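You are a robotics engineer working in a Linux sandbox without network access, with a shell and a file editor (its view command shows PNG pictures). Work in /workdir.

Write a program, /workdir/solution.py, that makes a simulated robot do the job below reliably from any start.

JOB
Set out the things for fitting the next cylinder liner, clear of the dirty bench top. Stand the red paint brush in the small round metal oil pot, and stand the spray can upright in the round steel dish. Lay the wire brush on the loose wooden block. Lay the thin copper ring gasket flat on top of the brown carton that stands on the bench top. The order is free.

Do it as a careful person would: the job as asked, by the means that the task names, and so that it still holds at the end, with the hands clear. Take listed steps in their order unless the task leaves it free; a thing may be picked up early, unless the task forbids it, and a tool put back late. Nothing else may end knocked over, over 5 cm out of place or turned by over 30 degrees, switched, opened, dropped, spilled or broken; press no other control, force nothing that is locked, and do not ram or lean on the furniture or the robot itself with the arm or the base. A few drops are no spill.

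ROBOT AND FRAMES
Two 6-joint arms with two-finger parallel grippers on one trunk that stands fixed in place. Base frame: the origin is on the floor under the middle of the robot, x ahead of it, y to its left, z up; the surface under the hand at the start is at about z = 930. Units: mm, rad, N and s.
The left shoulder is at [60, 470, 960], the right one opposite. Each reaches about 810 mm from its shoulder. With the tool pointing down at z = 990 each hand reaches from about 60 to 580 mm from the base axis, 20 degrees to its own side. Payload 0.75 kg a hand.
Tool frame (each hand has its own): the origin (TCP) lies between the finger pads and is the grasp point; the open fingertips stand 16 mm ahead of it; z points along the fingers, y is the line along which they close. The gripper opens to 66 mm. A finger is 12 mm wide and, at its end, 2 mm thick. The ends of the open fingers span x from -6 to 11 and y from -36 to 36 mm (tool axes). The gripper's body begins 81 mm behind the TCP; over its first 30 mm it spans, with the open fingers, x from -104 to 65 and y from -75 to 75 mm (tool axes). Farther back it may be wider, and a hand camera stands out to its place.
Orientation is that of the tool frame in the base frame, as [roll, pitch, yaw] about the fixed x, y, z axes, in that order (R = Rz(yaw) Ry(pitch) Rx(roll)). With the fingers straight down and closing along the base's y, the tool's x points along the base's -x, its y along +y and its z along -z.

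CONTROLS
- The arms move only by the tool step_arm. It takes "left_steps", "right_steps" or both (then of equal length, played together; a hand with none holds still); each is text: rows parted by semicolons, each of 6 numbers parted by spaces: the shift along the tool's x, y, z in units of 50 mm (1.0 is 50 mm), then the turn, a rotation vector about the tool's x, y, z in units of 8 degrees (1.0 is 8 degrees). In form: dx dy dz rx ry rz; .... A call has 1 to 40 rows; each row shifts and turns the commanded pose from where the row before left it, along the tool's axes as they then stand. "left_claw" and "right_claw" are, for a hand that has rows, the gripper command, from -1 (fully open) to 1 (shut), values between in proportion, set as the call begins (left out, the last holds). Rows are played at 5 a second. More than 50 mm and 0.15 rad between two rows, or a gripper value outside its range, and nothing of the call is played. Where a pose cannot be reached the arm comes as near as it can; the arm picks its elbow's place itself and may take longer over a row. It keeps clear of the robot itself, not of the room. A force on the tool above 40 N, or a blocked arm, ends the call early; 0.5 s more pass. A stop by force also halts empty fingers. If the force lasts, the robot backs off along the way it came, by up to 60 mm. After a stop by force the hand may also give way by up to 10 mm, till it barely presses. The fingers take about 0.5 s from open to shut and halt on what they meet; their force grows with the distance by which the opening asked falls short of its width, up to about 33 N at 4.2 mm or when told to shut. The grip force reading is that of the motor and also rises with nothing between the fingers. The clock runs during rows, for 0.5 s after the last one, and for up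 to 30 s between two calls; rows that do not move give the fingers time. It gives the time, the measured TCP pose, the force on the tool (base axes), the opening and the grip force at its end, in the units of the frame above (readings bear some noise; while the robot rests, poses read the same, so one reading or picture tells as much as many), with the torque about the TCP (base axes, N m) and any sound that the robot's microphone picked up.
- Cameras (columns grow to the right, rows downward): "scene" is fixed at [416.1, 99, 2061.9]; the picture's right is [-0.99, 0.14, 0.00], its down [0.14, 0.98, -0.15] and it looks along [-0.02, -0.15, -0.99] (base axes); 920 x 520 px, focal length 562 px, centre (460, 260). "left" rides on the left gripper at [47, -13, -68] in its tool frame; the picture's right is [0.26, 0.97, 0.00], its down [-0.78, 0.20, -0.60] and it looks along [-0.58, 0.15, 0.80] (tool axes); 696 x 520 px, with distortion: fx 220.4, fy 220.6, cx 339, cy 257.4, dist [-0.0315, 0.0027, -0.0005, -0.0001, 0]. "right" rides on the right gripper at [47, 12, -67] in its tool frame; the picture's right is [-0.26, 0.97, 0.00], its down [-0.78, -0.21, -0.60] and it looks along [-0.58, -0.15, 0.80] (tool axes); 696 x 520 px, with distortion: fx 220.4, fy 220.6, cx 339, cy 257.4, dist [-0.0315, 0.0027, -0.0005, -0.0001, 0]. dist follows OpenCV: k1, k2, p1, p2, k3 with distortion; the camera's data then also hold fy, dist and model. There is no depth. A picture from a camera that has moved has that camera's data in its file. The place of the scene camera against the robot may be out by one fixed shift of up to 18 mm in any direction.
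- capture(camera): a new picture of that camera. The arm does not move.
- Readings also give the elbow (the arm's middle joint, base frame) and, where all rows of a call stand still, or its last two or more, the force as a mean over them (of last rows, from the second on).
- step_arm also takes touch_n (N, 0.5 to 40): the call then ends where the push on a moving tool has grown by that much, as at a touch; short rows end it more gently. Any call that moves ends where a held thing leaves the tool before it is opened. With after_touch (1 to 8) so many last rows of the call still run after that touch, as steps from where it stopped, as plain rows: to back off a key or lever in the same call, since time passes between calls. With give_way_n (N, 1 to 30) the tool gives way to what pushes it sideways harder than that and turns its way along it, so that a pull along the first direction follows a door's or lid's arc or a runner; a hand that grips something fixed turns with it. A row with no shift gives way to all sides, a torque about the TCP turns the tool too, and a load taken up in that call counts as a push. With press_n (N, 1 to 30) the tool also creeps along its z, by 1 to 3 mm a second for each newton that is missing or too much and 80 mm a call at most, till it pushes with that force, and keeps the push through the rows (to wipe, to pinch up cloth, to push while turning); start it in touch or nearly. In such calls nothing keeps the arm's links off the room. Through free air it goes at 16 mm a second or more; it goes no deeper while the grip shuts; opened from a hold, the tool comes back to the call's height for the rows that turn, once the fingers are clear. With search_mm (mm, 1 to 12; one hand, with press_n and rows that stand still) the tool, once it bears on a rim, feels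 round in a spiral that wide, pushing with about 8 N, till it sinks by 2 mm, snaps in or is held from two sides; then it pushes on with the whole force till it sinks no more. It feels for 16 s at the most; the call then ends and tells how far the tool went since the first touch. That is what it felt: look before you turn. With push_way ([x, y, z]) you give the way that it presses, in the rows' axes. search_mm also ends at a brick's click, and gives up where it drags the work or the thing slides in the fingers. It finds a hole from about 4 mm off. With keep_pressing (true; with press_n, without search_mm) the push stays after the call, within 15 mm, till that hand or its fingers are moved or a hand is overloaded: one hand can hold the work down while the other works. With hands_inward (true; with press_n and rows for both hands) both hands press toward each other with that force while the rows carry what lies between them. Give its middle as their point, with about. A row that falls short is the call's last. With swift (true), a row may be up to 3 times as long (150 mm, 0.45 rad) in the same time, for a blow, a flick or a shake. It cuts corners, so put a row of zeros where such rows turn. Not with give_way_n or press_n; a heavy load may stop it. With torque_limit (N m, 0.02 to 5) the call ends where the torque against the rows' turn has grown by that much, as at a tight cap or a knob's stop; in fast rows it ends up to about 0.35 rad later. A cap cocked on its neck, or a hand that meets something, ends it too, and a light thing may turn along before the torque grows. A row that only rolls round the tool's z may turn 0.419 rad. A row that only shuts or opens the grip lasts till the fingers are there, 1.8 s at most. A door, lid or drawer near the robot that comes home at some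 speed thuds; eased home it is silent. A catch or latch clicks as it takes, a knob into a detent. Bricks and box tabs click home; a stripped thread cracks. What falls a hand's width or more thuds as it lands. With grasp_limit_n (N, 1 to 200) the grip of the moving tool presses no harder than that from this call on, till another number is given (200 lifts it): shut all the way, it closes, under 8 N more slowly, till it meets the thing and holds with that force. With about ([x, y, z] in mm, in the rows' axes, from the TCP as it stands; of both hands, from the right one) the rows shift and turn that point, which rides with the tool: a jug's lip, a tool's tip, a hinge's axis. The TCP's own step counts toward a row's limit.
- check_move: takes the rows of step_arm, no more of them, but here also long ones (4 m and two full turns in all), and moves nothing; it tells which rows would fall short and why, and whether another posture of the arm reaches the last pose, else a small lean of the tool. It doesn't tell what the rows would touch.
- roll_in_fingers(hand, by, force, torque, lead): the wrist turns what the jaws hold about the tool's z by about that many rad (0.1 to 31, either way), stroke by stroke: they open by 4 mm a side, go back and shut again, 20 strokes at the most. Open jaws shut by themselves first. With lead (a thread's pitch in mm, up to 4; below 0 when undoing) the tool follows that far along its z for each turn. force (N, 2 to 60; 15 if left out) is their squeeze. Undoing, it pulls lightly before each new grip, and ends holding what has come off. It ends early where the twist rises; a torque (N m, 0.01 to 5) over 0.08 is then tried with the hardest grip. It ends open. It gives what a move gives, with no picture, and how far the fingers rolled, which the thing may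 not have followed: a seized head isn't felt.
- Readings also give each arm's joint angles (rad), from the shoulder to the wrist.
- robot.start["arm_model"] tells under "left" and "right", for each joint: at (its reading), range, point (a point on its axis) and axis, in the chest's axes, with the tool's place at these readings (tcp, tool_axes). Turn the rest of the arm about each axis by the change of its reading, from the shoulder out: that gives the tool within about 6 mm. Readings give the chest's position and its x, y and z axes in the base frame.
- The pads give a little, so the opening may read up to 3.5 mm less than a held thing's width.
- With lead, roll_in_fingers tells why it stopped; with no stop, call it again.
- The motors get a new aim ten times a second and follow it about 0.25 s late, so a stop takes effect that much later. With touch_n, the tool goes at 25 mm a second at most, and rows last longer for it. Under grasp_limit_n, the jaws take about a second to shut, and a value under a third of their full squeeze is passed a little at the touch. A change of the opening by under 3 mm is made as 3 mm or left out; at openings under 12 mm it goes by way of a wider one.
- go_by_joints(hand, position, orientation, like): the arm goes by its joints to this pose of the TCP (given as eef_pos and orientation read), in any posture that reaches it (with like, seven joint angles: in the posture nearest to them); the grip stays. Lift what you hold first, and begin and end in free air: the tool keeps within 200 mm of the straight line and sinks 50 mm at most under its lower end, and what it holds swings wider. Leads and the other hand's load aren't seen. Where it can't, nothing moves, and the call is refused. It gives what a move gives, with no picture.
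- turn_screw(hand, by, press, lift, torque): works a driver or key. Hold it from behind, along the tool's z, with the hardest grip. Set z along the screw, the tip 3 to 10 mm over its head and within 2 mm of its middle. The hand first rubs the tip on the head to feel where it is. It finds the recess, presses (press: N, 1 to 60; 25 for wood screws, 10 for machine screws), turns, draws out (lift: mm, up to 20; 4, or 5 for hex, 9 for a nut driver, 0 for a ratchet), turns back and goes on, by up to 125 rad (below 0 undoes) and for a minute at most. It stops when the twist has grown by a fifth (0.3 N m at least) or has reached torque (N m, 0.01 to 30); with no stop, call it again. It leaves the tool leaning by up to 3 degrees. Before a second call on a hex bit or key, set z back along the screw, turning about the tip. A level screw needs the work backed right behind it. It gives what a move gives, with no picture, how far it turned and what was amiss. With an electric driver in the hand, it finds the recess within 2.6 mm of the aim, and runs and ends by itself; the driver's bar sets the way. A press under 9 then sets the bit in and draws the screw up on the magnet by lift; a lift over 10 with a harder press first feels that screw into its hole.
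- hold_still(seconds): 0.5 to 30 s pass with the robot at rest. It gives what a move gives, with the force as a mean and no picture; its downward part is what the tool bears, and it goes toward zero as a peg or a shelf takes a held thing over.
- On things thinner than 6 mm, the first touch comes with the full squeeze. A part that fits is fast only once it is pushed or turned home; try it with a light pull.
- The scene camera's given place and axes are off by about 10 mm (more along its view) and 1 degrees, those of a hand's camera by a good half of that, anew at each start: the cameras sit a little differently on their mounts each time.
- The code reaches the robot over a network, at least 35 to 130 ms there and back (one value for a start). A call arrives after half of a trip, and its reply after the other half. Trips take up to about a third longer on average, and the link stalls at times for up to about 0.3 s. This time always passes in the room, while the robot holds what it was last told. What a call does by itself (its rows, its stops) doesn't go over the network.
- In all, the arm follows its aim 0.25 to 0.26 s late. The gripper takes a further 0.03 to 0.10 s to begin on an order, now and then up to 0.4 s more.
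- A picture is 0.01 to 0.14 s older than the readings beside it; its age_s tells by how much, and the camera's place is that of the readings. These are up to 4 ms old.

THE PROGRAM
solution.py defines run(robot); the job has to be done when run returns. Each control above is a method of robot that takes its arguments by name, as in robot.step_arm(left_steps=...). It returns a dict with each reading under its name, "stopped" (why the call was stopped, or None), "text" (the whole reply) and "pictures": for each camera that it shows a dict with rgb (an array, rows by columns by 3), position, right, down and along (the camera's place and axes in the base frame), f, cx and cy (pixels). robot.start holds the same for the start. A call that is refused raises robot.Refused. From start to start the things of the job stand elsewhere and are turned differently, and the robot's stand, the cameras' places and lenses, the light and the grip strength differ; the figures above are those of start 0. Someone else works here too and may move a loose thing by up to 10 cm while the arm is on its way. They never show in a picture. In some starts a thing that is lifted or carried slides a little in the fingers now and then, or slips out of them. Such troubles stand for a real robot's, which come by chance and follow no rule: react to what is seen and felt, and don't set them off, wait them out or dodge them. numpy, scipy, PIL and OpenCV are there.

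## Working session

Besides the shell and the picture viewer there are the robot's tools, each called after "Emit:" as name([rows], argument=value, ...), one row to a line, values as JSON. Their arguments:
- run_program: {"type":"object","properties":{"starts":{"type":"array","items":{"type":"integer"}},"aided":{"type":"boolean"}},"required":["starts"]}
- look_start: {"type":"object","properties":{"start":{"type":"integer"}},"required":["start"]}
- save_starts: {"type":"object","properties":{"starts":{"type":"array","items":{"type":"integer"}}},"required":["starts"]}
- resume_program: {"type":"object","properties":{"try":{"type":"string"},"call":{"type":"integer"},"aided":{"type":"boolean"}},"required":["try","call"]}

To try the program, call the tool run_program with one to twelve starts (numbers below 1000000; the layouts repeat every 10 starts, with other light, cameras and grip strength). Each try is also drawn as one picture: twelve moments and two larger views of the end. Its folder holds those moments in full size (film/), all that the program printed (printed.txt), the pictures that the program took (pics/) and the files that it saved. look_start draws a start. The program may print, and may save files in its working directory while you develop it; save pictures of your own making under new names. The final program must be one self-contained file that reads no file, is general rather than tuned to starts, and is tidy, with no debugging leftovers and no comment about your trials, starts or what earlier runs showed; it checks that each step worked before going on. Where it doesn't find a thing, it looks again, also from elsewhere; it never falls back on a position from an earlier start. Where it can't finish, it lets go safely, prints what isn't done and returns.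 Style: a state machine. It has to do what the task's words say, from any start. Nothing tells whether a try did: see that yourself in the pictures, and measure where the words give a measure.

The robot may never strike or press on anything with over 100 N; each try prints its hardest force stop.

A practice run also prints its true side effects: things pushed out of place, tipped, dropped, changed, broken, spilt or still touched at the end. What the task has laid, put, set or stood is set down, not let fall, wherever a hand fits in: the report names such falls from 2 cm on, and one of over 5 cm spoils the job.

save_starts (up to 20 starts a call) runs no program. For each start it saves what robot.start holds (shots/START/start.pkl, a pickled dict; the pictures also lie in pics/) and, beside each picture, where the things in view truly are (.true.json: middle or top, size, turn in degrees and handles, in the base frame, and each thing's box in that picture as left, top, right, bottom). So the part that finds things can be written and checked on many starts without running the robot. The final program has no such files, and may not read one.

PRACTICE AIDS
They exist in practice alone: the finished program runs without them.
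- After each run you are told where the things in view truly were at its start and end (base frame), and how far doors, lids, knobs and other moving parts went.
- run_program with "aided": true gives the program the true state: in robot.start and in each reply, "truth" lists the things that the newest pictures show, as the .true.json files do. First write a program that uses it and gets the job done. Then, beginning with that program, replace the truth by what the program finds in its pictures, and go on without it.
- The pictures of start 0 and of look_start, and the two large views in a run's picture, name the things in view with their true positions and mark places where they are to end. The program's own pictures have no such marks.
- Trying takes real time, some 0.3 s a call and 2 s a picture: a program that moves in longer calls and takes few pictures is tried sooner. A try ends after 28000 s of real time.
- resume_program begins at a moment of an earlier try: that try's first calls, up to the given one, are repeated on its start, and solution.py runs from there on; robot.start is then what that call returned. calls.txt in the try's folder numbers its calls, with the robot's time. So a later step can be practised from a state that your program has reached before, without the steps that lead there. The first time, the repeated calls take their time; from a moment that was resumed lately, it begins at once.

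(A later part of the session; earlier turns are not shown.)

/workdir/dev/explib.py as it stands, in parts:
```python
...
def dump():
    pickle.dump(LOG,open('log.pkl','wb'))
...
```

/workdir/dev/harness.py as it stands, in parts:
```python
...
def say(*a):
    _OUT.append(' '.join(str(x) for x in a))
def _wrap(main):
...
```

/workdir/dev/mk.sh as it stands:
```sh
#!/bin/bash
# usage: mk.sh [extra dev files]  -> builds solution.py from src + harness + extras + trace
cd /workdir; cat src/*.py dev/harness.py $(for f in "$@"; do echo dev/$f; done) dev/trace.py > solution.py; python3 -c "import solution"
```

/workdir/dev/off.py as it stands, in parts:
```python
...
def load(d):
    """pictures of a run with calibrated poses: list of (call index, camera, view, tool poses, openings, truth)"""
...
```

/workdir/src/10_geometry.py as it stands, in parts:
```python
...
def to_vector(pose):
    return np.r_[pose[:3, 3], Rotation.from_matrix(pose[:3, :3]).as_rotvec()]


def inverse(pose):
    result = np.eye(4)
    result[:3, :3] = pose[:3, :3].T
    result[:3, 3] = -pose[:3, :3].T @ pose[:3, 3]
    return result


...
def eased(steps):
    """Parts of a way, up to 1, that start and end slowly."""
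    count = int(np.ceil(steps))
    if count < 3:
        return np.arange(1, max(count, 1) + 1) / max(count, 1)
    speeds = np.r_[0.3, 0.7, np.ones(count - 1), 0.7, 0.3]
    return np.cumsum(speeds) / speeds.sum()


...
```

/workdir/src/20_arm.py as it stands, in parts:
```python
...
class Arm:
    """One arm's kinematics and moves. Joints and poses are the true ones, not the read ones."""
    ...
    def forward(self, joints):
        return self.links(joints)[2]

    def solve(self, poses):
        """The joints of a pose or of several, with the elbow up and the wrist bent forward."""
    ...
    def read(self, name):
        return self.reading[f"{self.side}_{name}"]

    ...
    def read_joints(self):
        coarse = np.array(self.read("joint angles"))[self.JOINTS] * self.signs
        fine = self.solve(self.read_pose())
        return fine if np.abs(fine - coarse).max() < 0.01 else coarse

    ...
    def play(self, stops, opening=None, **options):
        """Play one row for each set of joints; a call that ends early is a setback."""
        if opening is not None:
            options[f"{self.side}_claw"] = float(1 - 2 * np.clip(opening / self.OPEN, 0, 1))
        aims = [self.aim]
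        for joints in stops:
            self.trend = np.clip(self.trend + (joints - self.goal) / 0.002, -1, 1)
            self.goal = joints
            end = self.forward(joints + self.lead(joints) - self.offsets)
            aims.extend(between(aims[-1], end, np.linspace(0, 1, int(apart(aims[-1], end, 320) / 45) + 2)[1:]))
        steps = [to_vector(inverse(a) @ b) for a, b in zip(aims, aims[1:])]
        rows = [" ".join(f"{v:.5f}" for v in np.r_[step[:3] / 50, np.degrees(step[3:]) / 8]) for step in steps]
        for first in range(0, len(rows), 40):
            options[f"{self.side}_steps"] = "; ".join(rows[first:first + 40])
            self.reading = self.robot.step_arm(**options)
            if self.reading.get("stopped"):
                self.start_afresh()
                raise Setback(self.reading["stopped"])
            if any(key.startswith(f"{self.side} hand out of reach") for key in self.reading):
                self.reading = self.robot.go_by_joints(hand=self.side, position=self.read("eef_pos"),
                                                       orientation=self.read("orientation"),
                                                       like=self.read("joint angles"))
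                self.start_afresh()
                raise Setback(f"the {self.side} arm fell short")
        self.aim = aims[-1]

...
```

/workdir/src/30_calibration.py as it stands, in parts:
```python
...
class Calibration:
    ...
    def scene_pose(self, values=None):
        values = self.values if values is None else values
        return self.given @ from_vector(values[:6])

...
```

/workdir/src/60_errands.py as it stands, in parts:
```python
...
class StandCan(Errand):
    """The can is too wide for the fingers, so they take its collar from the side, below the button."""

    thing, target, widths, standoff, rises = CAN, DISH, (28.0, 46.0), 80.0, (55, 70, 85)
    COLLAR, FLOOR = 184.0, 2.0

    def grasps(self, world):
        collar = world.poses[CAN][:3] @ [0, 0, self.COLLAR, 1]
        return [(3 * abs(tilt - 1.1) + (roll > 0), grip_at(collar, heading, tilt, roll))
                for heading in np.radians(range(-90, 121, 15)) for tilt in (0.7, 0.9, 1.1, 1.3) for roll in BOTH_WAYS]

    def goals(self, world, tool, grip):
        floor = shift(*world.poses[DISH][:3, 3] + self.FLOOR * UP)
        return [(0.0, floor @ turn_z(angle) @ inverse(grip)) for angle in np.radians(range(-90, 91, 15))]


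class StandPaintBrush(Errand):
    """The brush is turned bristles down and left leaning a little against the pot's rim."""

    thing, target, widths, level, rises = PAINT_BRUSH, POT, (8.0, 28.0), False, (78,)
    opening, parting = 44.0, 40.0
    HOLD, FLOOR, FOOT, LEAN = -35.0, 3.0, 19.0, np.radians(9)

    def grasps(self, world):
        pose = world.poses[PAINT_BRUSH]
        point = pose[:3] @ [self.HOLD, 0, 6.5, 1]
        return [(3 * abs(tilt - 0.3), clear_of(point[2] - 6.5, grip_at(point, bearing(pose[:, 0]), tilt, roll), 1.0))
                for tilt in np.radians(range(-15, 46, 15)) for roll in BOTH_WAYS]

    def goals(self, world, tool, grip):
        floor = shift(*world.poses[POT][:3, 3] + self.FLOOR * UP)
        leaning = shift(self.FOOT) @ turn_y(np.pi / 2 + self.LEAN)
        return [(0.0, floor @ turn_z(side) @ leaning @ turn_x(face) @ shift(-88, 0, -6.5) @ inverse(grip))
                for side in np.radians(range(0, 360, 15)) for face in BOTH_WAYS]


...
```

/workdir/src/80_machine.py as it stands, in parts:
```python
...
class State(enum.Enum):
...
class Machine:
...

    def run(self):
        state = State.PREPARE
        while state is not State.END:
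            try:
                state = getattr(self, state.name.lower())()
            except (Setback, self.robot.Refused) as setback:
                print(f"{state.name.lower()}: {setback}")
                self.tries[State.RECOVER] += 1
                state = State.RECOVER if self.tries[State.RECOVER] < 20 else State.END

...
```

View /workdir/dev/h.png

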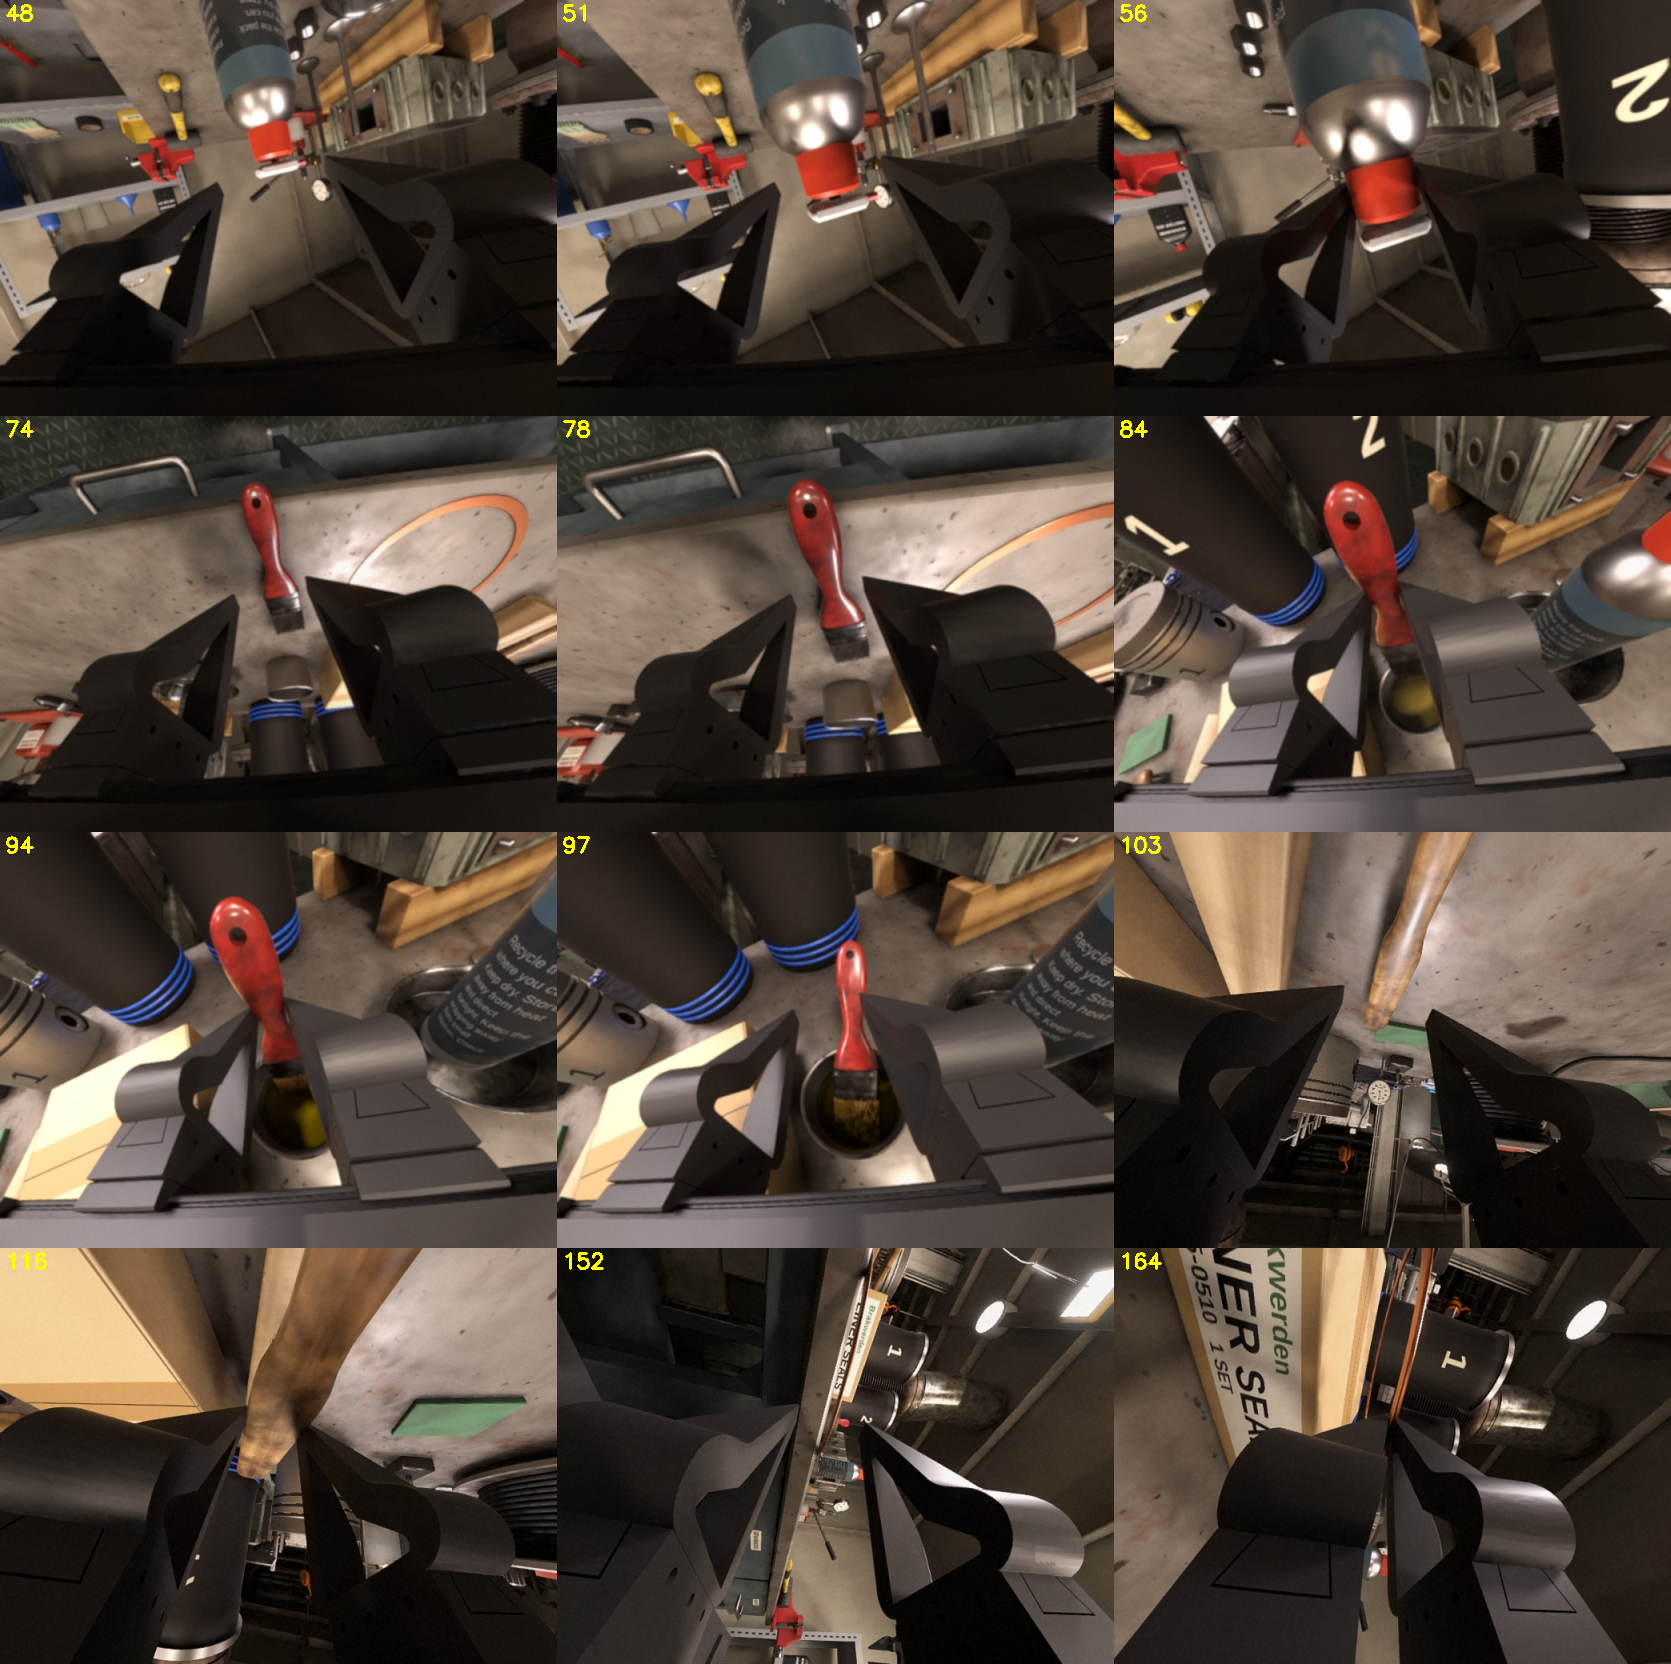

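```bash
cd /workdir; cat > dev/trace.py <<'EOF'

import io as _io, os as _os, json as _json, glob as _glob, types as _types
_SNAPS={}
class _P(_pickle.Pickler):
    def persistent_id(s,o):
        if isinstance(o,_Recorder): return ('robot',)
        if isinstance(o,Thing): return ('thing',o.name)
        if isinstance(o,type) and globals().get(o.__name__) is o and o.__module__==__name__: return ('class',o.__name__)
        if isinstance(o,np.ndarray) and o.size>100000:
            _BIG[id(o)]=o; return ('big',id(o))
_BIG={}
class _U(_pickle.Unpickler):
    def persistent_load(s,k):
        if k[0]=='robot': return s.robot
        if k[0]=='big': return s.big[k[1]]
        if k[0]=='class': return globals()[k[1]]
        return [t for t in list(globals().values()) if isinstance(t,Thing) and t.name==k[1]][0]
def _snap(m,name):
    if not _os.path.exists('/workdir/dev/SNAP'): return
    b=_io.BytesIO(); _P(b).dump(m); _SNAPS[len(m.robot.log)-1+m.robot.base]=(name,b.getvalue(),dict(m.robot.known))
def _trace():
    def wrap_state(name):
        f=getattr(Machine,name)
        def g(self):
            say('==',name,len(self.robot.log)-1+self.robot.base,type(self.errand).__name__,self.arm.side if self.arm else '')
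            self.robot.mark=(name,type(self.errand).__name__); _snap(self,name)
            try: return f(self)
            except Setback as e:
                say('!! SETBACK',name,e); raise
        setattr(Machine,name,g)
    for s in State:
        if hasattr(Machine,s.name.lower()): wrap_state(s.name.lower())
    play=Arm.play
    def p(a,stops,**k):
        try: return play(a,stops,**k)
        finally:
            P=a.pose; T=a.forward(stops[-1]); a.robot.log[-1][2]['model']=dict(side=a.side,pose=P,goal=np.array(stops[-1]),aim=a.solve(a.aim),read=a.read_joints(),trend=a.trend.copy(),trim=a.trim.copy(),offsets=a.offsets.copy(),rows=len(stops))
            say('  ',len(a.robot.log)-1+a.robot.base,a.side[0],len(stops),'t',a.reading['time_s'],P[:3,3].round(1),'err',(P[:3,3]-T[:3,3]).round(1),np.degrees(to_vector(P@inverse(T))[3:]).round(1),'F',a.read('wrist_force'),'w',a.opening,a.read('grasp_force'),a.reading.get('stopped') or '',a.reading.get('sound',''))
    Arm.play=p
_trace()
def main(robot):
    robot.base=0
    if 'arm_model' not in robot.start or robot.start['time_s']>0:
        cfg=_json.load(open('/workdir/dev/resume.json')); snaps,big=_pickle.load(open(_glob.glob('/workdir/runs/'+cfg['run']+'*')[0]+'/snaps.pkl','rb'))
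        name,data,known=snaps[cfg['call']]; u=_U(_io.BytesIO(data)); u.robot=robot; u.big=big; m=u.load(); robot.known.update(known); robot.base=cfg['call']
        go=(lambda: experiment(m)) if 'experiment' in globals() else (lambda: m.run(State[name.upper()]))
    else:
        m=Machine(robot); go=m.run
    try: go()
    finally:
        _pickle.dump(dict(scene=m.calibration.scene_pose(),arms={a.side:(a.offsets,a.mount,a.lens) for a in m.arms}),open('cal.pkl','wb'))
        if _SNAPS: _pickle.dump((_SNAPS,_BIG),open('snaps.pkl','wb'))
run=_wrap(main)
EOF
touch dev/SNAP
python3 - <<'EOF'
m=open('/workdir/src/80_machine.py').read()
m=m.replace('''    def run(self):
        state = State.PREPARE
''','''    def run(self, state=State.PREPARE):
''')
open('/workdir/src/80_machine.py','w').write(m)
e=open('/workdir/src/60_errands.py').read()
e=e.replace('COLLAR, FLOOR = 184.0, 2.0','COLLAR, FLOOR = 184.0, 14.0').replace('80.0, (55, 70, 85)','80.0, (42, 57, 72)')
e=e.replace('-35.0, 3.0, 19.0, np.radians(9)','-35.0, 1.5, 23.0, np.radians(3)')
open('/workdir/src/60_errands.py','w').write(e)
a=open('/workdir/src/20_arm.py').read()
a=a.replace('''            self.trend = np.clip(self.trend + (joints - self.goal) / 0.002, -1, 1)''','''            self.trend = np.clip(self.trend + np.clip((joints - self.goal) / 0.001, -0.8, 0.8), -1, 1)''')
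open('/workdir/src/20_arm.py','w').write(a)
g=open('/workdir/src/10_geometry.py').read()
g=g.replace('''    count = int(np.ceil(steps))
    if count < 3:
        return np.arange(1, max(count, 1) + 1) / max(count, 1)
    speeds = np.r_[0.3, 0.7, np.ones(count - 1), 0.7, 0.3]''','''    speeds = np.r_[0.3, 0.7, np.ones(max(int(np.ceil(steps)) - 2, 0)), 0.7, 0.3]''')
open('/workdir/src/10_geometry.py','w').write(g)
EOF
dev/mk.sh truthsight.py; df -h /workdir | tail -1; du -sh runs/006*
```

```text
/dev/vda        252G  2.0G   80G   3% /
165M	runs/006_start0
```

Emit:
run_program(starts=[1,2,3,4], aided=true)

```text
start 1: the program ran to its end; ended at 0 s after 0 calls; force stops 0; side effects: none; picture: runs/007_start1/film.png
truly, at the start (base frame, mm): paint brush middle [429.0, -106.0, 937.0], turned 161.0 degrees; oil pot middle [619.0, -125.0, 960.0], turned 107.0 degrees; spray can middle [371.0, -293.0, 1029.0], turned -1.0 degrees; steel parts dish middle [617.0, -276.0, 951.0], turned -6.0 degrees; wire brush middle [593.0, 390.0, 950.0], turned 110.0 degrees; wooden block middle [600.0, 170.0, 950.0], turned 0.0 degrees; copper gasket middle [430.0, 50.0, 931.0], turned -90.0 degrees; liner seals box middle [640.0, 50.0, 965.0], turned -90.0 degrees; spray button middle [372.0, -294.0, 1138.0], slid to -0.0 (shut 0.0, open 4.0)
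truly, at the end (base frame, mm): paint brush middle [429.0, -106.0, 937.0], turned 161.0 degrees; oil pot middle [619.0, -125.0, 960.0], turned 107.0 degrees; spray can middle [371.0, -293.0, 1029.0], turned -1.0 degrees; steel parts dish middle [617.0, -276.0, 951.0], turned -6.0 degrees; wire brush middle [593.0, 390.0, 950.0], turned 110.0 degrees; wooden block middle [600.0, 170.0, 950.0], turned 0.0 degrees; copper gasket middle [430.0, 50.0, 931.0], turned -90.0 degrees; liner seals box middle [640.0, 50.0, 965.0], turned -90.0 degrees; spray button middle [372.0, -294.0, 1138.0], slid to -0.0 (shut 0.0, open 4.0)
truly, parts that move: spray button slides from 0 (shut) to 4 (open) mm: -0 at the start, -0 to -0 on the way, -0 at the end
prepare: the hand cannot get there
Traceback (most recent call last):
  File "solution.py", line 1166, in main
    try: go()
         ~~^^
  File "solution.py", line 917, in run
    state = getattr(self, state.name.lower())()
  File "solution.py", line 1144, in g
    try: return f(self)
                ~^^^^^^
  File "solution.py", line 1042, in recover
    self.sight.follow(errand.thing, arm)
                      ^^^^^^^^^^^^
AttributeError: 'NoneType' object has no attribute 'thing'

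During handling of the above exception, another exception occurred:

Traceback (most recent call last):
  File "solution.py", line 1084, in run
    try: main(rec)
         ~~~~^^^^^
  File "solution.py", line 1168, in main
    _pickle.dump(dict(scene=m.calibration.scene_pose(),arms={a.side:(a.offsets,a.mount,a.lens) for a in m.arms}),open('cal.pkl','wb'))
                            ~~~~~~~~~~~~~~~~~~~~~~~~^^
  File "solution.py", line 399, in scene_pose
    return self.given @ from_vector(values[:6])
           ~~~~~~~~~~~^~~~~~~~~~~~~~~~~~~~~~~~~
ValueError: matmul: Input operand 0 does not have enough dimensions (has 0, gufunc core with signature (n?,k),(k,m?)->(n?,m?) requires 1)

start 2: the program ran to its end; ended at 7 s after 2 calls; force stops 0; side effects: none; picture: runs/007_start2/film.png
truly, at the start (base frame, mm): paint brush middle [325.0, -168.0, 937.0], turned 103.0 degrees; oil pot middle [572.0, -28.0, 960.0], turned 106.0 degrees; spray can middle [259.0, -303.0, 1029.0], turned -1.0 degrees; steel parts dish middle [505.0, -191.0, 951.0], turned -81.0 degrees; wire brush middle [453.0, 528.0, 950.0], turned -6.0 degrees; wooden block middle [539.0, 297.0, 950.0], turned 177.0 degrees; copper gasket middle [330.0, 150.0, 931.0], turned -90.0 degrees; liner seals box middle [540.0, 150.0, 965.0], turned -90.0 degrees; spray button middle [260.0, -304.0, 1138.0], slid to -0.0 (shut 0.0, open 4.0); head nut middle [500.0, -320.0, 940.0], turned -90.0 degrees; spanner drawer middle [372.0, -185.0, 800.0], slid to 0.0 (shut 0.0, open 340.0); head nut middle [506.0, -368.0, 940.0], turned -73.0 degrees; inlet valve middle [575.0, -330.0, 1024.0], turned -90.0 degrees
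truly, at the end (base frame, mm): paint brush middle [325.0, -168.0, 937.0], turned 103.0 degrees; oil pot middle [572.0, -28.0, 960.0], turned 106.0 degrees; spray can middle [259.0, -303.0, 1029.0], turned -1.0 degrees; steel parts dish middle [505.0, -191.0, 951.0], turned -81.0 degrees; wire brush middle [453.0, 528.0, 950.0], turned -6.0 degrees; wooden block middle [539.0, 297.0, 950.0], turned 177.0 degrees; copper gasket middle [330.0, 150.0, 931.0], turned -90.0 degrees; liner seals box middle [540.0, 150.0, 965.0], turned -90.0 degrees; spray button middle [260.0, -304.0, 1138.0], slid to -0.0 (shut 0.0, open 4.0); head nut middle [500.0, -320.0, 940.0], turned -90.0 degrees; spanner drawer middle [372.0, -185.0, 800.0], slid to 0.0 (shut 0.0, open 340.0); head nut middle [506.0, -368.0, 940.0], turned -73.0 degrees; inlet valve middle [575.0, -330.0, 1024.0], turned -90.0 degrees
truly, parts that move: spray button slides from 0 (shut) to 4 (open) mm: -0 at the start, -0 to -0 on the way, -0 at the end; spanner drawer slides from 0 (shut) to 340 (open) mm: 0 at the start, 0 to 0 on the way, 0 at the end
prepare: the hand cannot get there
Traceback (most recent call last):
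  File "solution.py", line 1166, in main
    try: go()
         ~~^^
  File "solution.py", line 917, in run
    state = getattr(self, state.name.lower())()
  File "solution.py", line 1144, in g
    try: return f(self)
                ~^^^^^^
  File "solution.py", line 1042, in recover
    self.sight.follow(errand.thing, arm)
                      ^^^^^^^^^^^^
AttributeError: 'NoneType' object has no attribute 'thing'

During handling of the above exception, another exception occurred:

Traceback (most recent call last):
  File "solution.py", line 1084, in run
    try: main(rec)
         ~~~~^^^^^
  File "solution.py", line 1168, in main
    _pickle.dump(dict(scene=m.calibration.scene_pose(),arms={a.side:(a.offsets,a.mount,a.lens) for a in m.arms}),open('cal.pkl','wb'))
                            ~~~~~~~~~~~~~~~~~~~~~~~~^^
  File "solution.py", line 399, in scene_pose
    return self.given @ from_vector(values[:6])
           ~~~~~~~~~~~^~~~~~~~~~~~~~~~~~~~~~~~~
ValueError: matmul: Input operand 0 does not have enough dimensions (has 0, gufunc core with signature (n?,k),(k,m?)->(n?,m?) requires 1)

start 3: the program ran to its end; ended at 431 s after 268 calls; force stops 0; side effects: seal box was pushed out of place; picture: runs/007_start3/film.png
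truly, at the start (base frame, mm): paint brush middle [290.0, -91.0, 937.0], turned 107.0 degrees; oil pot middle [476.0, -23.0, 960.0], turned -61.0 degrees; spray can middle [351.0, -263.0, 1029.0], turned 143.0 degrees; steel parts dish middle [564.0, -197.0, 951.0], turned 2.0 degrees; wire brush middle [446.0, 498.0, 950.0], turned -34.0 degrees; wooden block middle [508.0, 351.0, 950.0], turned -7.0 degrees; copper gasket middle [309.0, 154.0, 931.0], turned 10.0 degrees; liner seals box middle [540.0, 150.0, 965.0], turned -90.0 degrees; spray button middle [351.0, -262.0, 1138.0], slid to -0.0 (shut 0.0, open 4.0); rubber mallet middle [300.0, -600.0, 959.0], turned -90.0 degrees; head nut middle [506.0, -464.0, 940.0], turned -39.0 degrees; head nut middle [500.0, -416.0, 940.0], turned -56.0 degrees; head nut middle [506.0, -368.0, 940.0], turned -73.0 degrees; exhaust valve middle [575.0, -420.0, 1024.0], turned -90.0 degrees; head nut middle [500.0, -320.0, 940.0], turned -90.0 degrees; inlet valve middle [575.0, -330.0, 1024.0], turned -90.0 degrees
truly, at the end (base frame, mm): paint brush middle [505.0, -4.0, 1021.0], turned -147.0 degrees; oil pot middle [476.0, -23.0, 960.0], turned -61.0 degrees; spray can middle [542.0, -178.0, 1043.0], turned -164.0 degrees; steel parts dish middle [564.0, -197.0, 951.0], turned 2.0 degrees; wire brush middle [492.0, 346.0, 990.0], turned -4.0 degrees; wooden block middle [508.0, 351.0, 950.0], turned -7.0 degrees; copper gasket middle [641.0, 145.0, 1001.0], turned -170.0 degrees; liner seals box middle [647.0, 147.0, 965.0], turned -89.0 degrees; vice jaw middle [205.0, -840.0, 1000.0], slid to 0.0 (shut 0.0, open 80.0); vice screw bar middle [130.0, -840.0, 976.0], turned to 0.0 degrees (shut 0.0, open 200.0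); rubber mallet middle [300.0, -600.0, 959.0], turned -90.0 degrees
truly, parts that move: spray button slides from 0 (shut) to 4 (open) mm: -0 at the start, -0 to -0 on the way, -0 at the end; vice jaw slides from 0 (shut) to 80 (open) mm: 0 at the start, 0 to 0 on the way, 0 at the end; vice screw bar turns from 0 (shut) to 200 (open) degrees: 0 at the start, 0 to 0 on the way, 0 at the end; gauge plunger slides from 0 (shut) to 10 (open) mm: 2 at the start, 2 to 2 on the way, 2 at the end; spanner drawer slides from 0 (shut) to 340 (open) mm: 0 at the start, 0 to 0 on the way, 0 at the end; reel drum turns from 0 (shut) to 360 (open) degrees: -0 at the start, -0 to -0 on the way, -0 at the end
carry: the copper ring slipped

start 4: the program ran to its end; ended at 472 s after 271 calls; force stops 0; side effects: none; picture: runs/007_start4/film.png
truly, at the start (base frame, mm): paint brush middle [340.0, -78.0, 937.0], turned -112.0 degrees; oil pot middle [536.0, -24.0, 960.0], turned -42.0 degrees; spray can middle [353.0, -342.0, 1029.0], turned -146.0 degrees; steel parts dish middle [501.0, -193.0, 951.0], turned -95.0 degrees; wire brush middle [488.0, 468.0, 950.0], turned -119.0 degrees; wooden block middle [500.0, 270.0, 950.0], turned 0.0 degrees; copper gasket middle [330.0, 150.0, 931.0], turned -90.0 degrees; liner seals box middle [540.0, 150.0, 965.0], turned -90.0 degrees; spray button middle [352.0, -342.0, 1138.0], slid to -0.0 (shut 0.0, open 4.0); head nut middle [506.0, -464.0, 940.0], turned -39.0 degrees; head nut middle [500.0, -416.0, 940.0], turned -56.0 degrees; rubber mallet middle [300.0, -600.0, 959.0], turned -90.0 degrees; head nut middle [506.0, -368.0, 940.0], turned -73.0 degrees; exhaust valve middle [575.0, -420.0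, 1024.0], turned -90.0 degrees; head nut middle [500.0, -320.0, 940.0], turned -90.0 degrees; inlet valve middle [575.0, -330.0, 1024.0], turned -90.0 degrees
truly, at the end (base frame, mm): paint brush middle [508.0, -4.0, 992.0], turned -37.0 degrees; oil pot middle [536.0, -24.0, 960.0], turned -42.0 degrees; spray can middle [501.0, -194.0, 1043.0], turned -116.0 degrees; steel parts dish middle [501.0, -193.0, 951.0], turned -95.0 degrees; wire brush middle [492.0, 272.0, 990.0], turned 0.0 degrees; wooden block middle [500.0, 270.0, 950.0], turned 0.0 degrees; copper gasket middle [279.0, 144.0, 931.0], turned -95.0 degrees; liner seals box middle [540.0, 150.0, 965.0], turned -90.0 degrees; vice jaw middle [205.0, -840.0, 1000.0], slid to 0.0 (shut 0.0, open 80.0); vice screw bar middle [130.0, -840.0, 976.0], turned to 0.0 degrees (shut 0.0, open 200.0); rubber mallet middle [300.0, -600.0, 959.0], turned -90.0 degrees
truly, parts that move: spray button slides from 0 (shut) to 4 (open) mm: -0 at the start, -0 to -0 on the way, -0 at the end; vice jaw slides from 0 (shut) to 80 (open) mm: 0 at the start, 0 to 0 on the way, 0 at the end; vice screw bar turns from 0 (shut) to 200 (open) degrees: 0 at the start, 0 to 0 on the way, 0 at the end; gauge plunger slides from 0 (shut) to 10 (open) mm: 2 at the start, 2 to 2 on the way, 2 at the end; spanner drawer slides from 0 (shut) to 340 (open) mm: 0 at the start, 0 to 0 on the way, 0 at the end; reel drum turns from 0 (shut) to 360 (open) degrees: -0 at the start, -0 to -0 on the way, -0 at the end
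grasp: the fingers missed the wire brush
grasp: the fingers missed the copper ring
grasp: the fingers missed the copper ring
grasp: the fingers missed the copper ring
grasp: the fingers missed the copper ring
grasp: the fingers missed the copper ring
grasp: the fingers missed the copper ring
Not done: copper ring
```

```bash
cd /workdir; sed -n '/== choose/,$p' runs/007_start3/notes.txt | cut -c1-150 | grep -v '^ *[0-9]* . 1 t' | sed -n '1,175p' | grep -v '== choose\|== survey'
```

```text
== approach 45 StandCan right
   46 r 32 t 104.4 [ 280.6 -244.2 1153.5] err [-1.1  0.2 -0.4] [-0.4 -0.1  0.1] F [0.7, 1.9, 6.9] w 66.1 0.0  
    truth spray can [351.0, -263.0, 1029.0] 143.0 0 [930.0, 1129.0] 
== grasp 48 StandCan right
   49 r 9 t 107.0 [ 330.9 -257.8 1127.4] err [-0.8  0.  -0.2] [-0.6 -0.  -0. ] F [-1.6, 2.0, 7.4] w 66.1 0.0  
    truth spray can [351.0, -263.0, 1029.0] 143.0 0 [930.0, 1129.0] 
   52 r 6 t 109.0 [ 350.2 -263.8 1117.6] err [-0.4 -0.9  0. ] [-0.5  0.1  0. ] F [-2.2, 1.8, 6.4] w 66.1 0.1  
   53 r 3 t 110.8 [ 350.8 -264.  1117.8] err [ 0.2 -1.1  0.2] [-0.5 -0.3 -0.1] F [-0.3, 1.5, 7.2] w 37.6 24.5  
== carry 53 StandCan right
   54 r 35 t 118.5 [ 564.7 -197.1 1181.6] err [ 0.6  1.  -7.2] [-0.7  0.9 -0.1] F [-17.3, -12.8, -13.7] w 37.6 24.9  
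    truth steel parts dish [564.0, -197.0, 951.0] 2.0 0 [930.0, 972.0] 
== set_down 56 StandCan right
   57 r 5 t 120.2 [ 566.7 -196.7 1155.2] err [  2.6   1.3 -13.6] [-0.8  1.4  0.2] F [20.1, 16.9, 5.0] w 37.6 25.0  
   60 r 6 t 123.7 [ 564.6 -199.7 1142.2] err [ 0.5 -1.7  2.4] [ 0.  -0.5 -0.5] F [14.9, 11.4, 4.0] w 37.6 24.6  
    truth spray can [564.0, -190.0, 1058.0] 158.0 5 [955.0, 1161.0] 
   63 r 6 t 125.6 [ 564.  -200.  1132.1] err [-0.1 -2.   2.3] [ 0.1 -0.5 -0.7] F [4.9, 3.9, 4.4] w 37.6 25.0  
    truth spray can [564.0, -191.0, 1048.0] 158.0 5 [945.0, 1151.0] 
== release 65 StandCan right
   66 r 3 t 128.0 [ 564.  -199.9 1132.1] err [-0.1 -1.9  2.2] [ 0.  -0.6 -0.7] F [1.0, 0.8, 1.5] w 66.1 0.0  
    truth spray can [563.0, -185.0, 1044.0] 158.0 2 [944.0, 1145.0] 
   69 r 11 t 131.0 [ 491.1 -200.4 1176.3] err [-1.4 -2.7 10.8] [ 0.6 -1.6 -0.7] F [13.9, 12.4, 5.1] w 66.1 0.1  
   70 r 26 t 136.8 [ 155.2 -687.1 1239.3] err [-2.8  1.9  4.3] [-0.3 -1.   0.3] F [0.5, 0.0, -2.2] w 66.1 0.0  
== approach 71 StandPaintBrush right
   73 r 31 t 152.9 [ 305.6 -145.7 1013.6] err [-0.9 -0.6 -0.7] [-0.4 -0.5  0.5] F [1.3, 2.6, 7.4] w 44.1 0.1  
    truth paint brush [290.0, -91.0, 937.0] 107.0 0 [930.0, 943.0] [[305.0, -140.0, 936.0]]
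== grasp 75 StandPaintBrush right
   76 r 8 t 155.3 [ 303.2 -134.7  967.5] err [ 0.3 -1.5 -0.5] [-0.4 -0.3  0.3] F [2.9, 2.1, 7.1] w 44.1 0.1  
    truth paint brush [290.0, -91.0, 937.0] 107.0 0 [930.0, 943.0] [[305.0, -140.0, 936.0]]
   80 r 6 t 158.0 [ 301.6 -128.2  946.6] err [ 0.4 -0.5 -0.1] [ 0.  -0.3  0.3] F [1.9, 1.9, 6.5] w 44.1 0.1  
   81 r 3 t 159.4 [ 301.3 -128.6  945.4] err [ 0.1 -0.9 -1.4] [-0.  -0.2  0.3] F [-5.4, -5.5, 2.1] w 17.9 24.7  
== carry 81 StandPaintBrush right
   83 r 44 t 170.2 [ 491.5   -9.1 1137.5] err [-2.6  3.7  0.4] [-0.4 -0.7  0.5] F [-8.2, -8.7, -1.2] w 17.9 24.9  
    truth oil pot [476.0, -23.0, 960.0] -61.0 0 [930.0, 990.0] 
== set_down 85 StandPaintBrush right
   86 r 4 t 171.7 [ 491.5   -9.6 1128.1] err [-2.6  3.2 -4. ] [-0.2 -0.1  0.4] F [1.7, 4.1, 6.9] w 17.9 25.4  
   93 r 13 t 180.0 [ 495.3  -15.3 1071.3] err [ 1.2 -2.6  4.2] [ 0.5 -0.1 -0.1] F [0.4, 2.5, 4.7] w 17.9 25.2  
    truth paint brush [500.0, -8.0, 1035.0] -163.0 87 [947.0, 1124.0] [[503.0, -7.0, 1087.0]]
   96 r 8 t 182.4 [ 496.   -14.6 1061.6] err [ 1.9 -1.8  4.6] [ 0.4 -0.2 -0.1] F [0.7, 2.1, 5.9] w 17.9 24.7  
    truth paint brush [501.0, -8.0, 1027.0] -162.0 87 [938.0, 1115.0] [[503.0, -7.0, 1078.0]]
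== release 98 StandPaintBrush right
   99 r 3 t 184.8 [ 496.1  -14.7 1061.2] err [ 1.9 -2.   4.1] [ 0.3 -0.1 -0.2] F [2.3, 1.5, 0.2] w 39.5 0.1  
    truth paint brush [505.0, -4.0, 1021.0] -147.0 82 [933.0, 1110.0] [[512.0, 0.0, 1072.0]]
   102 r 10 t 187.5 [ 436.8  -46.2 1078.4] err [ 0.4 -0.1 -0.2] [ 0.4 -0.1 -0.3] F [11.8, 13.9, -0.7] w 39.5 0.0  
   103 r 31 t 196.1 [ 156.5 -687.3 1237.3] err [-1.5  1.7  2.3] [ 0.1 -1.   0.6] F [2.5, -2.4, -0.8] w 39.5 0.1  
== approach 104 LayWireBrush left
   105 l 18 t 200.7 [ 472.5  480.4 1037.4] err [-0.9  0.8 -0.6] [-0.5  0.2 -0.2] F [-2.7, 0.7, 3.1] w 47.9 0.1  
    truth wire brush [421.0, 489.0, 950.0] -33.0 0 [930.0, 970.0] [[357.0, 531.0, 963.0]]
== approach 107 LayWireBrush left
   108 l 4 t 202.4 [ 449.1  471.3 1038. ] err [ 0.5  0.2 -0. ] [-0.3 -0.2  0.4] F [17.9, 0.9, 6.0] w 47.9 0.0  
    truth wire brush [383.0, 476.0, 950.0] -31.0 0 [930.0, 970.0] [[318.0, 515.0, 963.0]]
== approach 110 LayWireBrush left
   111 l 4 t 204.0 [ 412.   459.4 1038.5] err [0.7 0.4 0.5] [-0.4 -0.2  0.3] F [17.0, 0.2, 5.8] w 47.9 0.0  
    truth wire brush [383.0, 476.0, 950.0] -31.0 0 [930.0, 970.0] [[318.0, 515.0, 963.0]]
== grasp 113 LayWireBrush left
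   114 l 8 t 206.4 [410.7 458.8 991.6] err [-0.6 -0.2  1.6] [-0.5 -0.2  0.4] F [3.3, 0.3, 7.9] w 47.9 0.1  
    truth wire brush [383.0, 476.0, 950.0] -31.0 0 [930.0, 970.0] [[318.0, 515.0, 963.0]]
   118 l 6 t 209.1 [411.4 457.8 967.2] err [ 0.1 -1.2 -0.8] [-0.1 -0.1 -0. ] F [2.0, 1.1, 7.4] w 47.9 0.0  
   119 l 3 t 210.5 [411.4 457.8 966.8] err [ 0.1 -1.2 -1.2] [ 0. -0. -0.] F [0.0, 0.2, 7.4] w 29.3 25.3  
== carry 119 LayWireBrush left
   120 l 28 t 216.7 [ 526.   348.3 1034.2] err [-0.5  0.5 -2.6] [ 0.3  0.6 -0. ] F [-23.1, 7.0, -11.9] w 29.3 24.8  
    truth wooden block [508.0, 351.0, 950.0] -7.0 0 [930.0, 970.0] 
== set_down 122 LayWireBrush left
   123 l 5 t 218.5 [ 526.8  346.3 1011.3] err [ 0.3 -1.4 -5.5] [ 0.3  0.4 -0.2] F [26.3, -7.4, 6.1] w 29.3 24.8  
   125 l 4 t 220.8 [ 525.9  347.2 1015. ] err [-0.6 -0.5  0.2] [-0.2 -0.2  0.3] F [7.9, -3.9, -3.0] w 29.3 25.5  
    truth wire brush [493.0, 352.0, 999.0] -7.0 1 [977.0, 1020.0] [[417.0, 361.0, 1011.0]]
   128 l 6 t 222.8 [ 526.3  347.4 1008.3] err [-0.1 -0.3  3.5] [-0.1 -0.4  0.3] F [21.3, -5.0, 5.7] w 29.3 25.5  
    truth wire brush [493.0, 352.0, 992.0] -7.0 1 [970.0, 1014.0] [[417.0, 361.0, 1004.0]]
== release 130 LayWireBrush left
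   131 l 3 t 224.3 [ 526.2  347.1 1005.5] err [-0.2 -0.6  0.7] [-0.2 -0.4  0.2] F [22.7, -6.8, 6.5] w 39.1 0.0  
    truth wire brush [492.0, 346.0, 990.0] -4.0 0 [970.0, 1010.0] [[416.0, 351.0, 1003.0]]
   134 l 10 t 227.1 [ 524.6  347.1 1078.7] err [-1.8 -0.6  3.8] [-0.4 -0.3  0.2] F [-24.6, 6.5, -13.6] w 39.1 0.0  
   135 l 21 t 232.1 [ 153.7  684.2 1234.4] err [-4.4 -4.8 -0.6] [-0.8 -0.9 -0.5] F [0.3, -1.9, -1.7] w 39.1 0.0  
== approach 136 DrawRingOut left
   137 l 26 t 238.2 [ 217.2  150.2 1016.6] err [-0.8 -0.8  2.6] [-0.4 -0.4  0.3] F [1.5, -1.0, 7.1] w 30.0 0.1  
    truth copper gasket [309.0, 154.0, 931.0] 10.0 0 [930.0, 932.0] 
== grasp 139 DrawRingOut left
   140 l 8 t 240.6 [217.6 149.8 968.8] err [-0.4 -1.2  2.8] [-0.2 -0.3 -0.1] F [1.2, -2.2, 6.7] w 30.0 0.1  
    truth copper gasket [309.0, 154.0, 931.0] 10.0 0 [930.0, 932.0] 
   144 l 6 t 243.3 [218.1 151.2 944.8] err [0.1 0.2 0.8] [-0.2 -0.3 -0. ] F [0.9, -2.1, 12.8] w 30.0 0.0  
   145 l 3 t 244.7 [220.8 151.5 944.9] err [2.8 0.5 0.9] [-0.3 -0.4  0.3] F [1.3, -0.3, 8.0] w 8.0 25.2  
== carry 145 DrawRingOut left
   146 l 7 t 246.7 [187.2 150.6 946.6] err [ 1.5 -0.1 -2.3] [ 0.3 -0.3  0.2] F [6.7, -14.8, -0.1] w 8.0 25.5  
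== set_down 146 DrawRingOut left
   147 l 4 t 248.1 [186.9 150.1 944.7] err [ 1.2 -0.5 -0.2] [ 0.  -0.7  0.3] F [1.3, -0.1, 6.0] w 8.0 24.7  
    truth copper gasket [276.0, 150.0, 931.0] 8.0 0 [930.0, 932.0] 
== release 149 DrawRingOut left
   150 l 3 t 250.5 [187.3 150.  944.6] err [ 1.5 -0.6 -0.3] [ 0.  -0.8  0.4] F [0.4, -1.6, 1.9] w 30.0 0.2  
    truth copper gasket [276.0, 150.0, 931.0] 8.0 0 [930.0, 932.0] 
   153 l 10 t 253.2 [ 185.3  151.  1013.1] err [ 0.1 -0.1 -1.8] [ 0.5 -0.4  0.3] F [-0.4, 1.2, -9.3] w 30.0 0.1  
   154 l 26 t 259.2 [ 154.7  683.9 1238.6] err [-3.4 -5.2  3.6] [ 0.1 -1.4  0. ] F [-2.1, -6.6, -11.2] w 30.0 0.0  
== approach 155 LayRing left
   157 l 33 t 271.6 [139.1 145.2 931.8] err [ 3.1 -1.8  0.8] [-0.4 -0.6 -0. ] F [-1.8, -5.3, 4.0] w 36.1 0.1  
    truth copper gasket [276.0, 150.0, 931.0] 8.0 0 [930.0, 932.0] 
== grasp 159 LayRing left
   160 l 5 t 273.4 [162.1 145.3 930.5] err [ 3.1 -1.7 -0.5] [ 0.1 -0.6  0.1] F [-5.2, -12.4, -9.7] w 36.1 0.0  
    truth copper gasket [276.0, 150.0, 931.0] 8.0 0 [930.0, 932.0] 
   165 l 6 t 276.9 [181.1 146.3 931.8] err [ 0.1 -0.7  0.8] [-0.5  0.1 -0.2] F [-5.4, -12.1, -10.5] w 36.1 0.1  
   166 l 3 t 278.3 [182.  146.3 931.9] err [ 1.  -0.7  0.9] [-0.4 -0.1 -0.4] F [-3.4, -11.7, -2.9] w 1.1 24.7  
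== carry 166 LayRing left
   167 l 40 t 286.9 [ 419.5  144.  1045.3] err [-4.5 -3.   3.1] [-0.2  0.2 -0.7] F [-10.9, 13.0, 0.4] w 0.0 19.9  
!! SETBACK carry the copper ring slipped
== recover 167 LayRing left
    truth copper gasket [472.0, 146.0, 1000.0] 11.0 32 [941.0, 1059.0] 
   170 l 3 t 289.3 [ 419.8  144.1 1044.6] err [-4.2 -2.9  2.4] [-0.1  0.3 -0.7] F [-1.4, 1.6, -0.4] w 36.1 0.6  
   171 l 7 t 291.3 [ 382.   147.2 1045.1] err [-2.1  0.2  0.2] [-0.   0.3 -0.1] F [8.2, -14.9, -4.2] w 36.1 0.3  
   172 l 32 t 299.2 [ 153.5  684.5 1237.7] err [-4.6 -4.6  2.7] [ 0.3 -1.2 -0.5] F [-1.9, -5.0, -5.6] w 36.1 0.1  
== approach 173 DrawRingOut left
   174 l 23 t 304.7 [ 306.8  231.1 1015.8] err [ 0.8 -0.9  1.8] [-0.6 -0.4  0.3] F [2.2, -1.0, 7.6] w 30.0 0.2  
    truth copper gasket [397.0, 235.0, 931.0] -176.0 180 [930.0, 932.0] 
== grasp 176 DrawRingOut left
   177 l 8 t 307.1 [306.2 230.5 966.7] err [ 0.2 -1.5  0.7] [-0.4 -0.3  0. ] F [2.1, -1.6, 6.7] w 30.0 0.1  
    truth copper gasket [397.0, 235.0, 931.0] -176.0 180 [930.0, 932.0] 
   181 l 6 t 309.9 [307.6 231.2 945.9] err [ 1.6 -0.8  1.9] [-0.5 -0.4  0.1] F [3.6, -5.2, 16.3] w 30.4 1.2  
   182 l 3 t 311.2 [305.9 231.2 945.8] err [-0.1 -0.8  1.8] [-0.5 -0.1  0.1] F [-3.2, 1.9, 13.4] w 8.0 24.7  
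== carry 182 DrawRingOut left
   183 l 17 t 315.2 [183.5 230.1 949. ] err [ 0.6 -1.9 -0.9] [-0.3 -0.5  0.7] F [6.9, -12.7, 0.2] w 8.0 24.9  
== set_down 183 DrawRingOut left
   184 l 4 t 316.6 [183.3 230.2 945.7] err [ 0.3 -1.8 -0.1] [-0.3 -0.5  0.6] F [-0.4, -1.8, 10.2] w 8.0 25.6  
    truth copper gasket [273.0, 240.0, 931.0] -172.0 180 [930.0, 933.0] 
== release 186 DrawRingOut left
   187 l 3 t 319.0 [183.8 230.4 945.7] err [ 0.8 -1.6 -0.1] [-0.2 -0.7  0.6] F [-0.4, 3.2, -3.0] w 30.0 0.0  
    truth copper gasket [273.0, 241.0, 931.0] -172.0 180 [930.0, 932.0] 
   190 l 10 t 321.8 [ 182.9  232.3 1015.2] err [ 0.1 -0.4 -0.6] [-0.2 -0.3  0.5] F [-0.9, -0.6, -10.2] w 30.0 0.1  
   191 l 25 t 327.7 [ 149.7  685.2 1237.4] err [-8.3 -3.8  2.4] [ 0.4 -1.3  1. ] F [0.9, -2.5, -2.8] w 30.0 0.0  
== approach 192 LayRing left
   193 l 34 t 335.9 [136.  235.8 928.8] err [ 3.  -2.2 -2.2] [-0.6 -0.5  0.4] F [-2.8, -5.1, 5.5] w 36.1 0.1  
    truth copper gasket [273.0, 241.0, 931.0] -172.0 180 [930.0, 932.0] 
== grasp 195 LayRing left
   196 l 5 t 337.6 [159.2 235.5 928.3] err [ 3.2 -2.5 -2.7] [-0.3 -0.8  0.4] F [-6.9, -9.5, -10.4] w 36.1 0.3  
    truth copper gasket [273.0, 241.0, 931.0] -172.0 180 [930.0, 932.0] 
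   201 l 6 t 341.3 [179.  237.8 931.7] err [ 1.  -0.2  0.7] [-0.4 -0.1 -0.2] F [-5.3, -9.9, -10.5] w 36.1 0.1  
   202 l 3 t 342.6 [179.5 237.8 931.6] err [ 1.5 -0.2  0.6] [-0.4 -0.1 -0.5] F [-4.4, -9.4, -4.7] w 1.1 25.1  
== carry 202 LayRing left
   204 l 54 t 354.7 [ 525.6  139.4 1048.1] err [-5.5 -2.6  6. ] [-0.1  0.  -0.5] F [-10.9, 13.8, -0.6] w 1.5 25.4  
    truth liner seals box [647.0, 147.0, 965.0] -89.0 0 [930.0, 1000.0] 
== set_down 206 LayRing left
   207 l 4 t 356.2 [ 525.6  139.8 1044. ] err [-5.4 -2.2  6.8] [-0.4 -0.3 -0.7] F [2.4, -3.2, 5.2] w 1.5 24.8  
   210 l 4 t 359.3 [ 531.1  142.3 1020.5] err [0.  0.3 0.4] [ 0.3 -0.1  0.1] F [1.5, -2.4, 5.3] w 1.1 24.6  
    truth copper gasket [624.0, 147.0, 1011.0] -171.0 174 [998.0, 1025.0] 
   213 l 5 t 361.0 [ 531.4  142.2 1012.3] err [0.3 0.2 0.2] [ 0.3 -0.1  0.1] F [2.5, -3.7, 4.3] w 1.1 24.8  
    truth copper gasket [624.0, 147.0, 1007.0] -171.0 176 [999.0, 1016.0] 
== release 215 LayRing left
   216 l 3 t 363.0 [ 531.3  142.2 1012. ] err [ 0.2  0.2 -0.1] [ 0.3 -0.1  0.1] F [0.5, 0.2, -0.7] w 24.3 0.6  
    truth copper gasket [624.0, 147.0, 1001.0] -171.0 180 [1000.0, 1003.0] 
   219 l 8 t 365.4 [ 486.5  141.6 1012.3] err [ 0.3  0.4 -2.9] [0.6 0.2 0.4] F [10.2, -12.8, -5.1] w 24.3 0.0  
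   220 l 32 t 372.4 [ 152.5  683.8 1235.2] err [-5.5 -5.3  0.2] [ 0.1 -1.3 -0.2] F [-1.9, -5.7, -12.1] w 24.3 0.0  
== approach 221 CentreRing left
   222 l 31 t 379.7 [ 483.1  147.6 1020.8] err [ 2.5  0.6 -0.6] [-0.2 -0.1  0.5] F [1.2, -3.8, 5.1] w 20.1 0.1  
    truth copper gasket [623.0, 147.0, 1001.0] -171.0 180 [1000.0, 1002.0] 
== grasp 224 CentreRing left
   225 l 4 t 381.2 [ 491.6  149.5 1018.5] err [3.6 2.5 0. ] [-0.4 -0.4  0.4] F [-10.1, 12.0, 0.1] w 20.1 0.1  
    truth copper gasket [623.0, 147.0, 1001.0] -171.0 180 [1000.0, 1002.0] 
   232 l 6 t 386.3 [ 508.7  147.5 1015.9] err [0.2 0.5 5.3] [-0.5 -0.4  0. ] F [-11.5, 10.5, -0.4] w 20.1 0.0  
== carry 232 CentreRing left
   233 l 5 t 387.9 [ 534.5  148.9 1014.6] err [-0.4  1.5  4.1] [-0.3 -0.1  0.2] F [-13.2, 11.3, -0.5] w 20.1 0.1  
    truth liner seals box [647.0, 147.0, 965.0] -89.0 0 [930.0, 1000.0] 
== set_down 235 CentreRing left
   236 l 4 t 389.6 [ 530.5  148.6 1014.8] err [-0.4  1.2  4.3] [-0.2 -0.7  0.2] F [11.1, -9.9, -2.8] w 20.1 0.1  
    truth copper gasket [624.0, 148.0, 1001.0] -171.0 180 [1000.0, 1002.0] 
== release 238 CentreRing left
```

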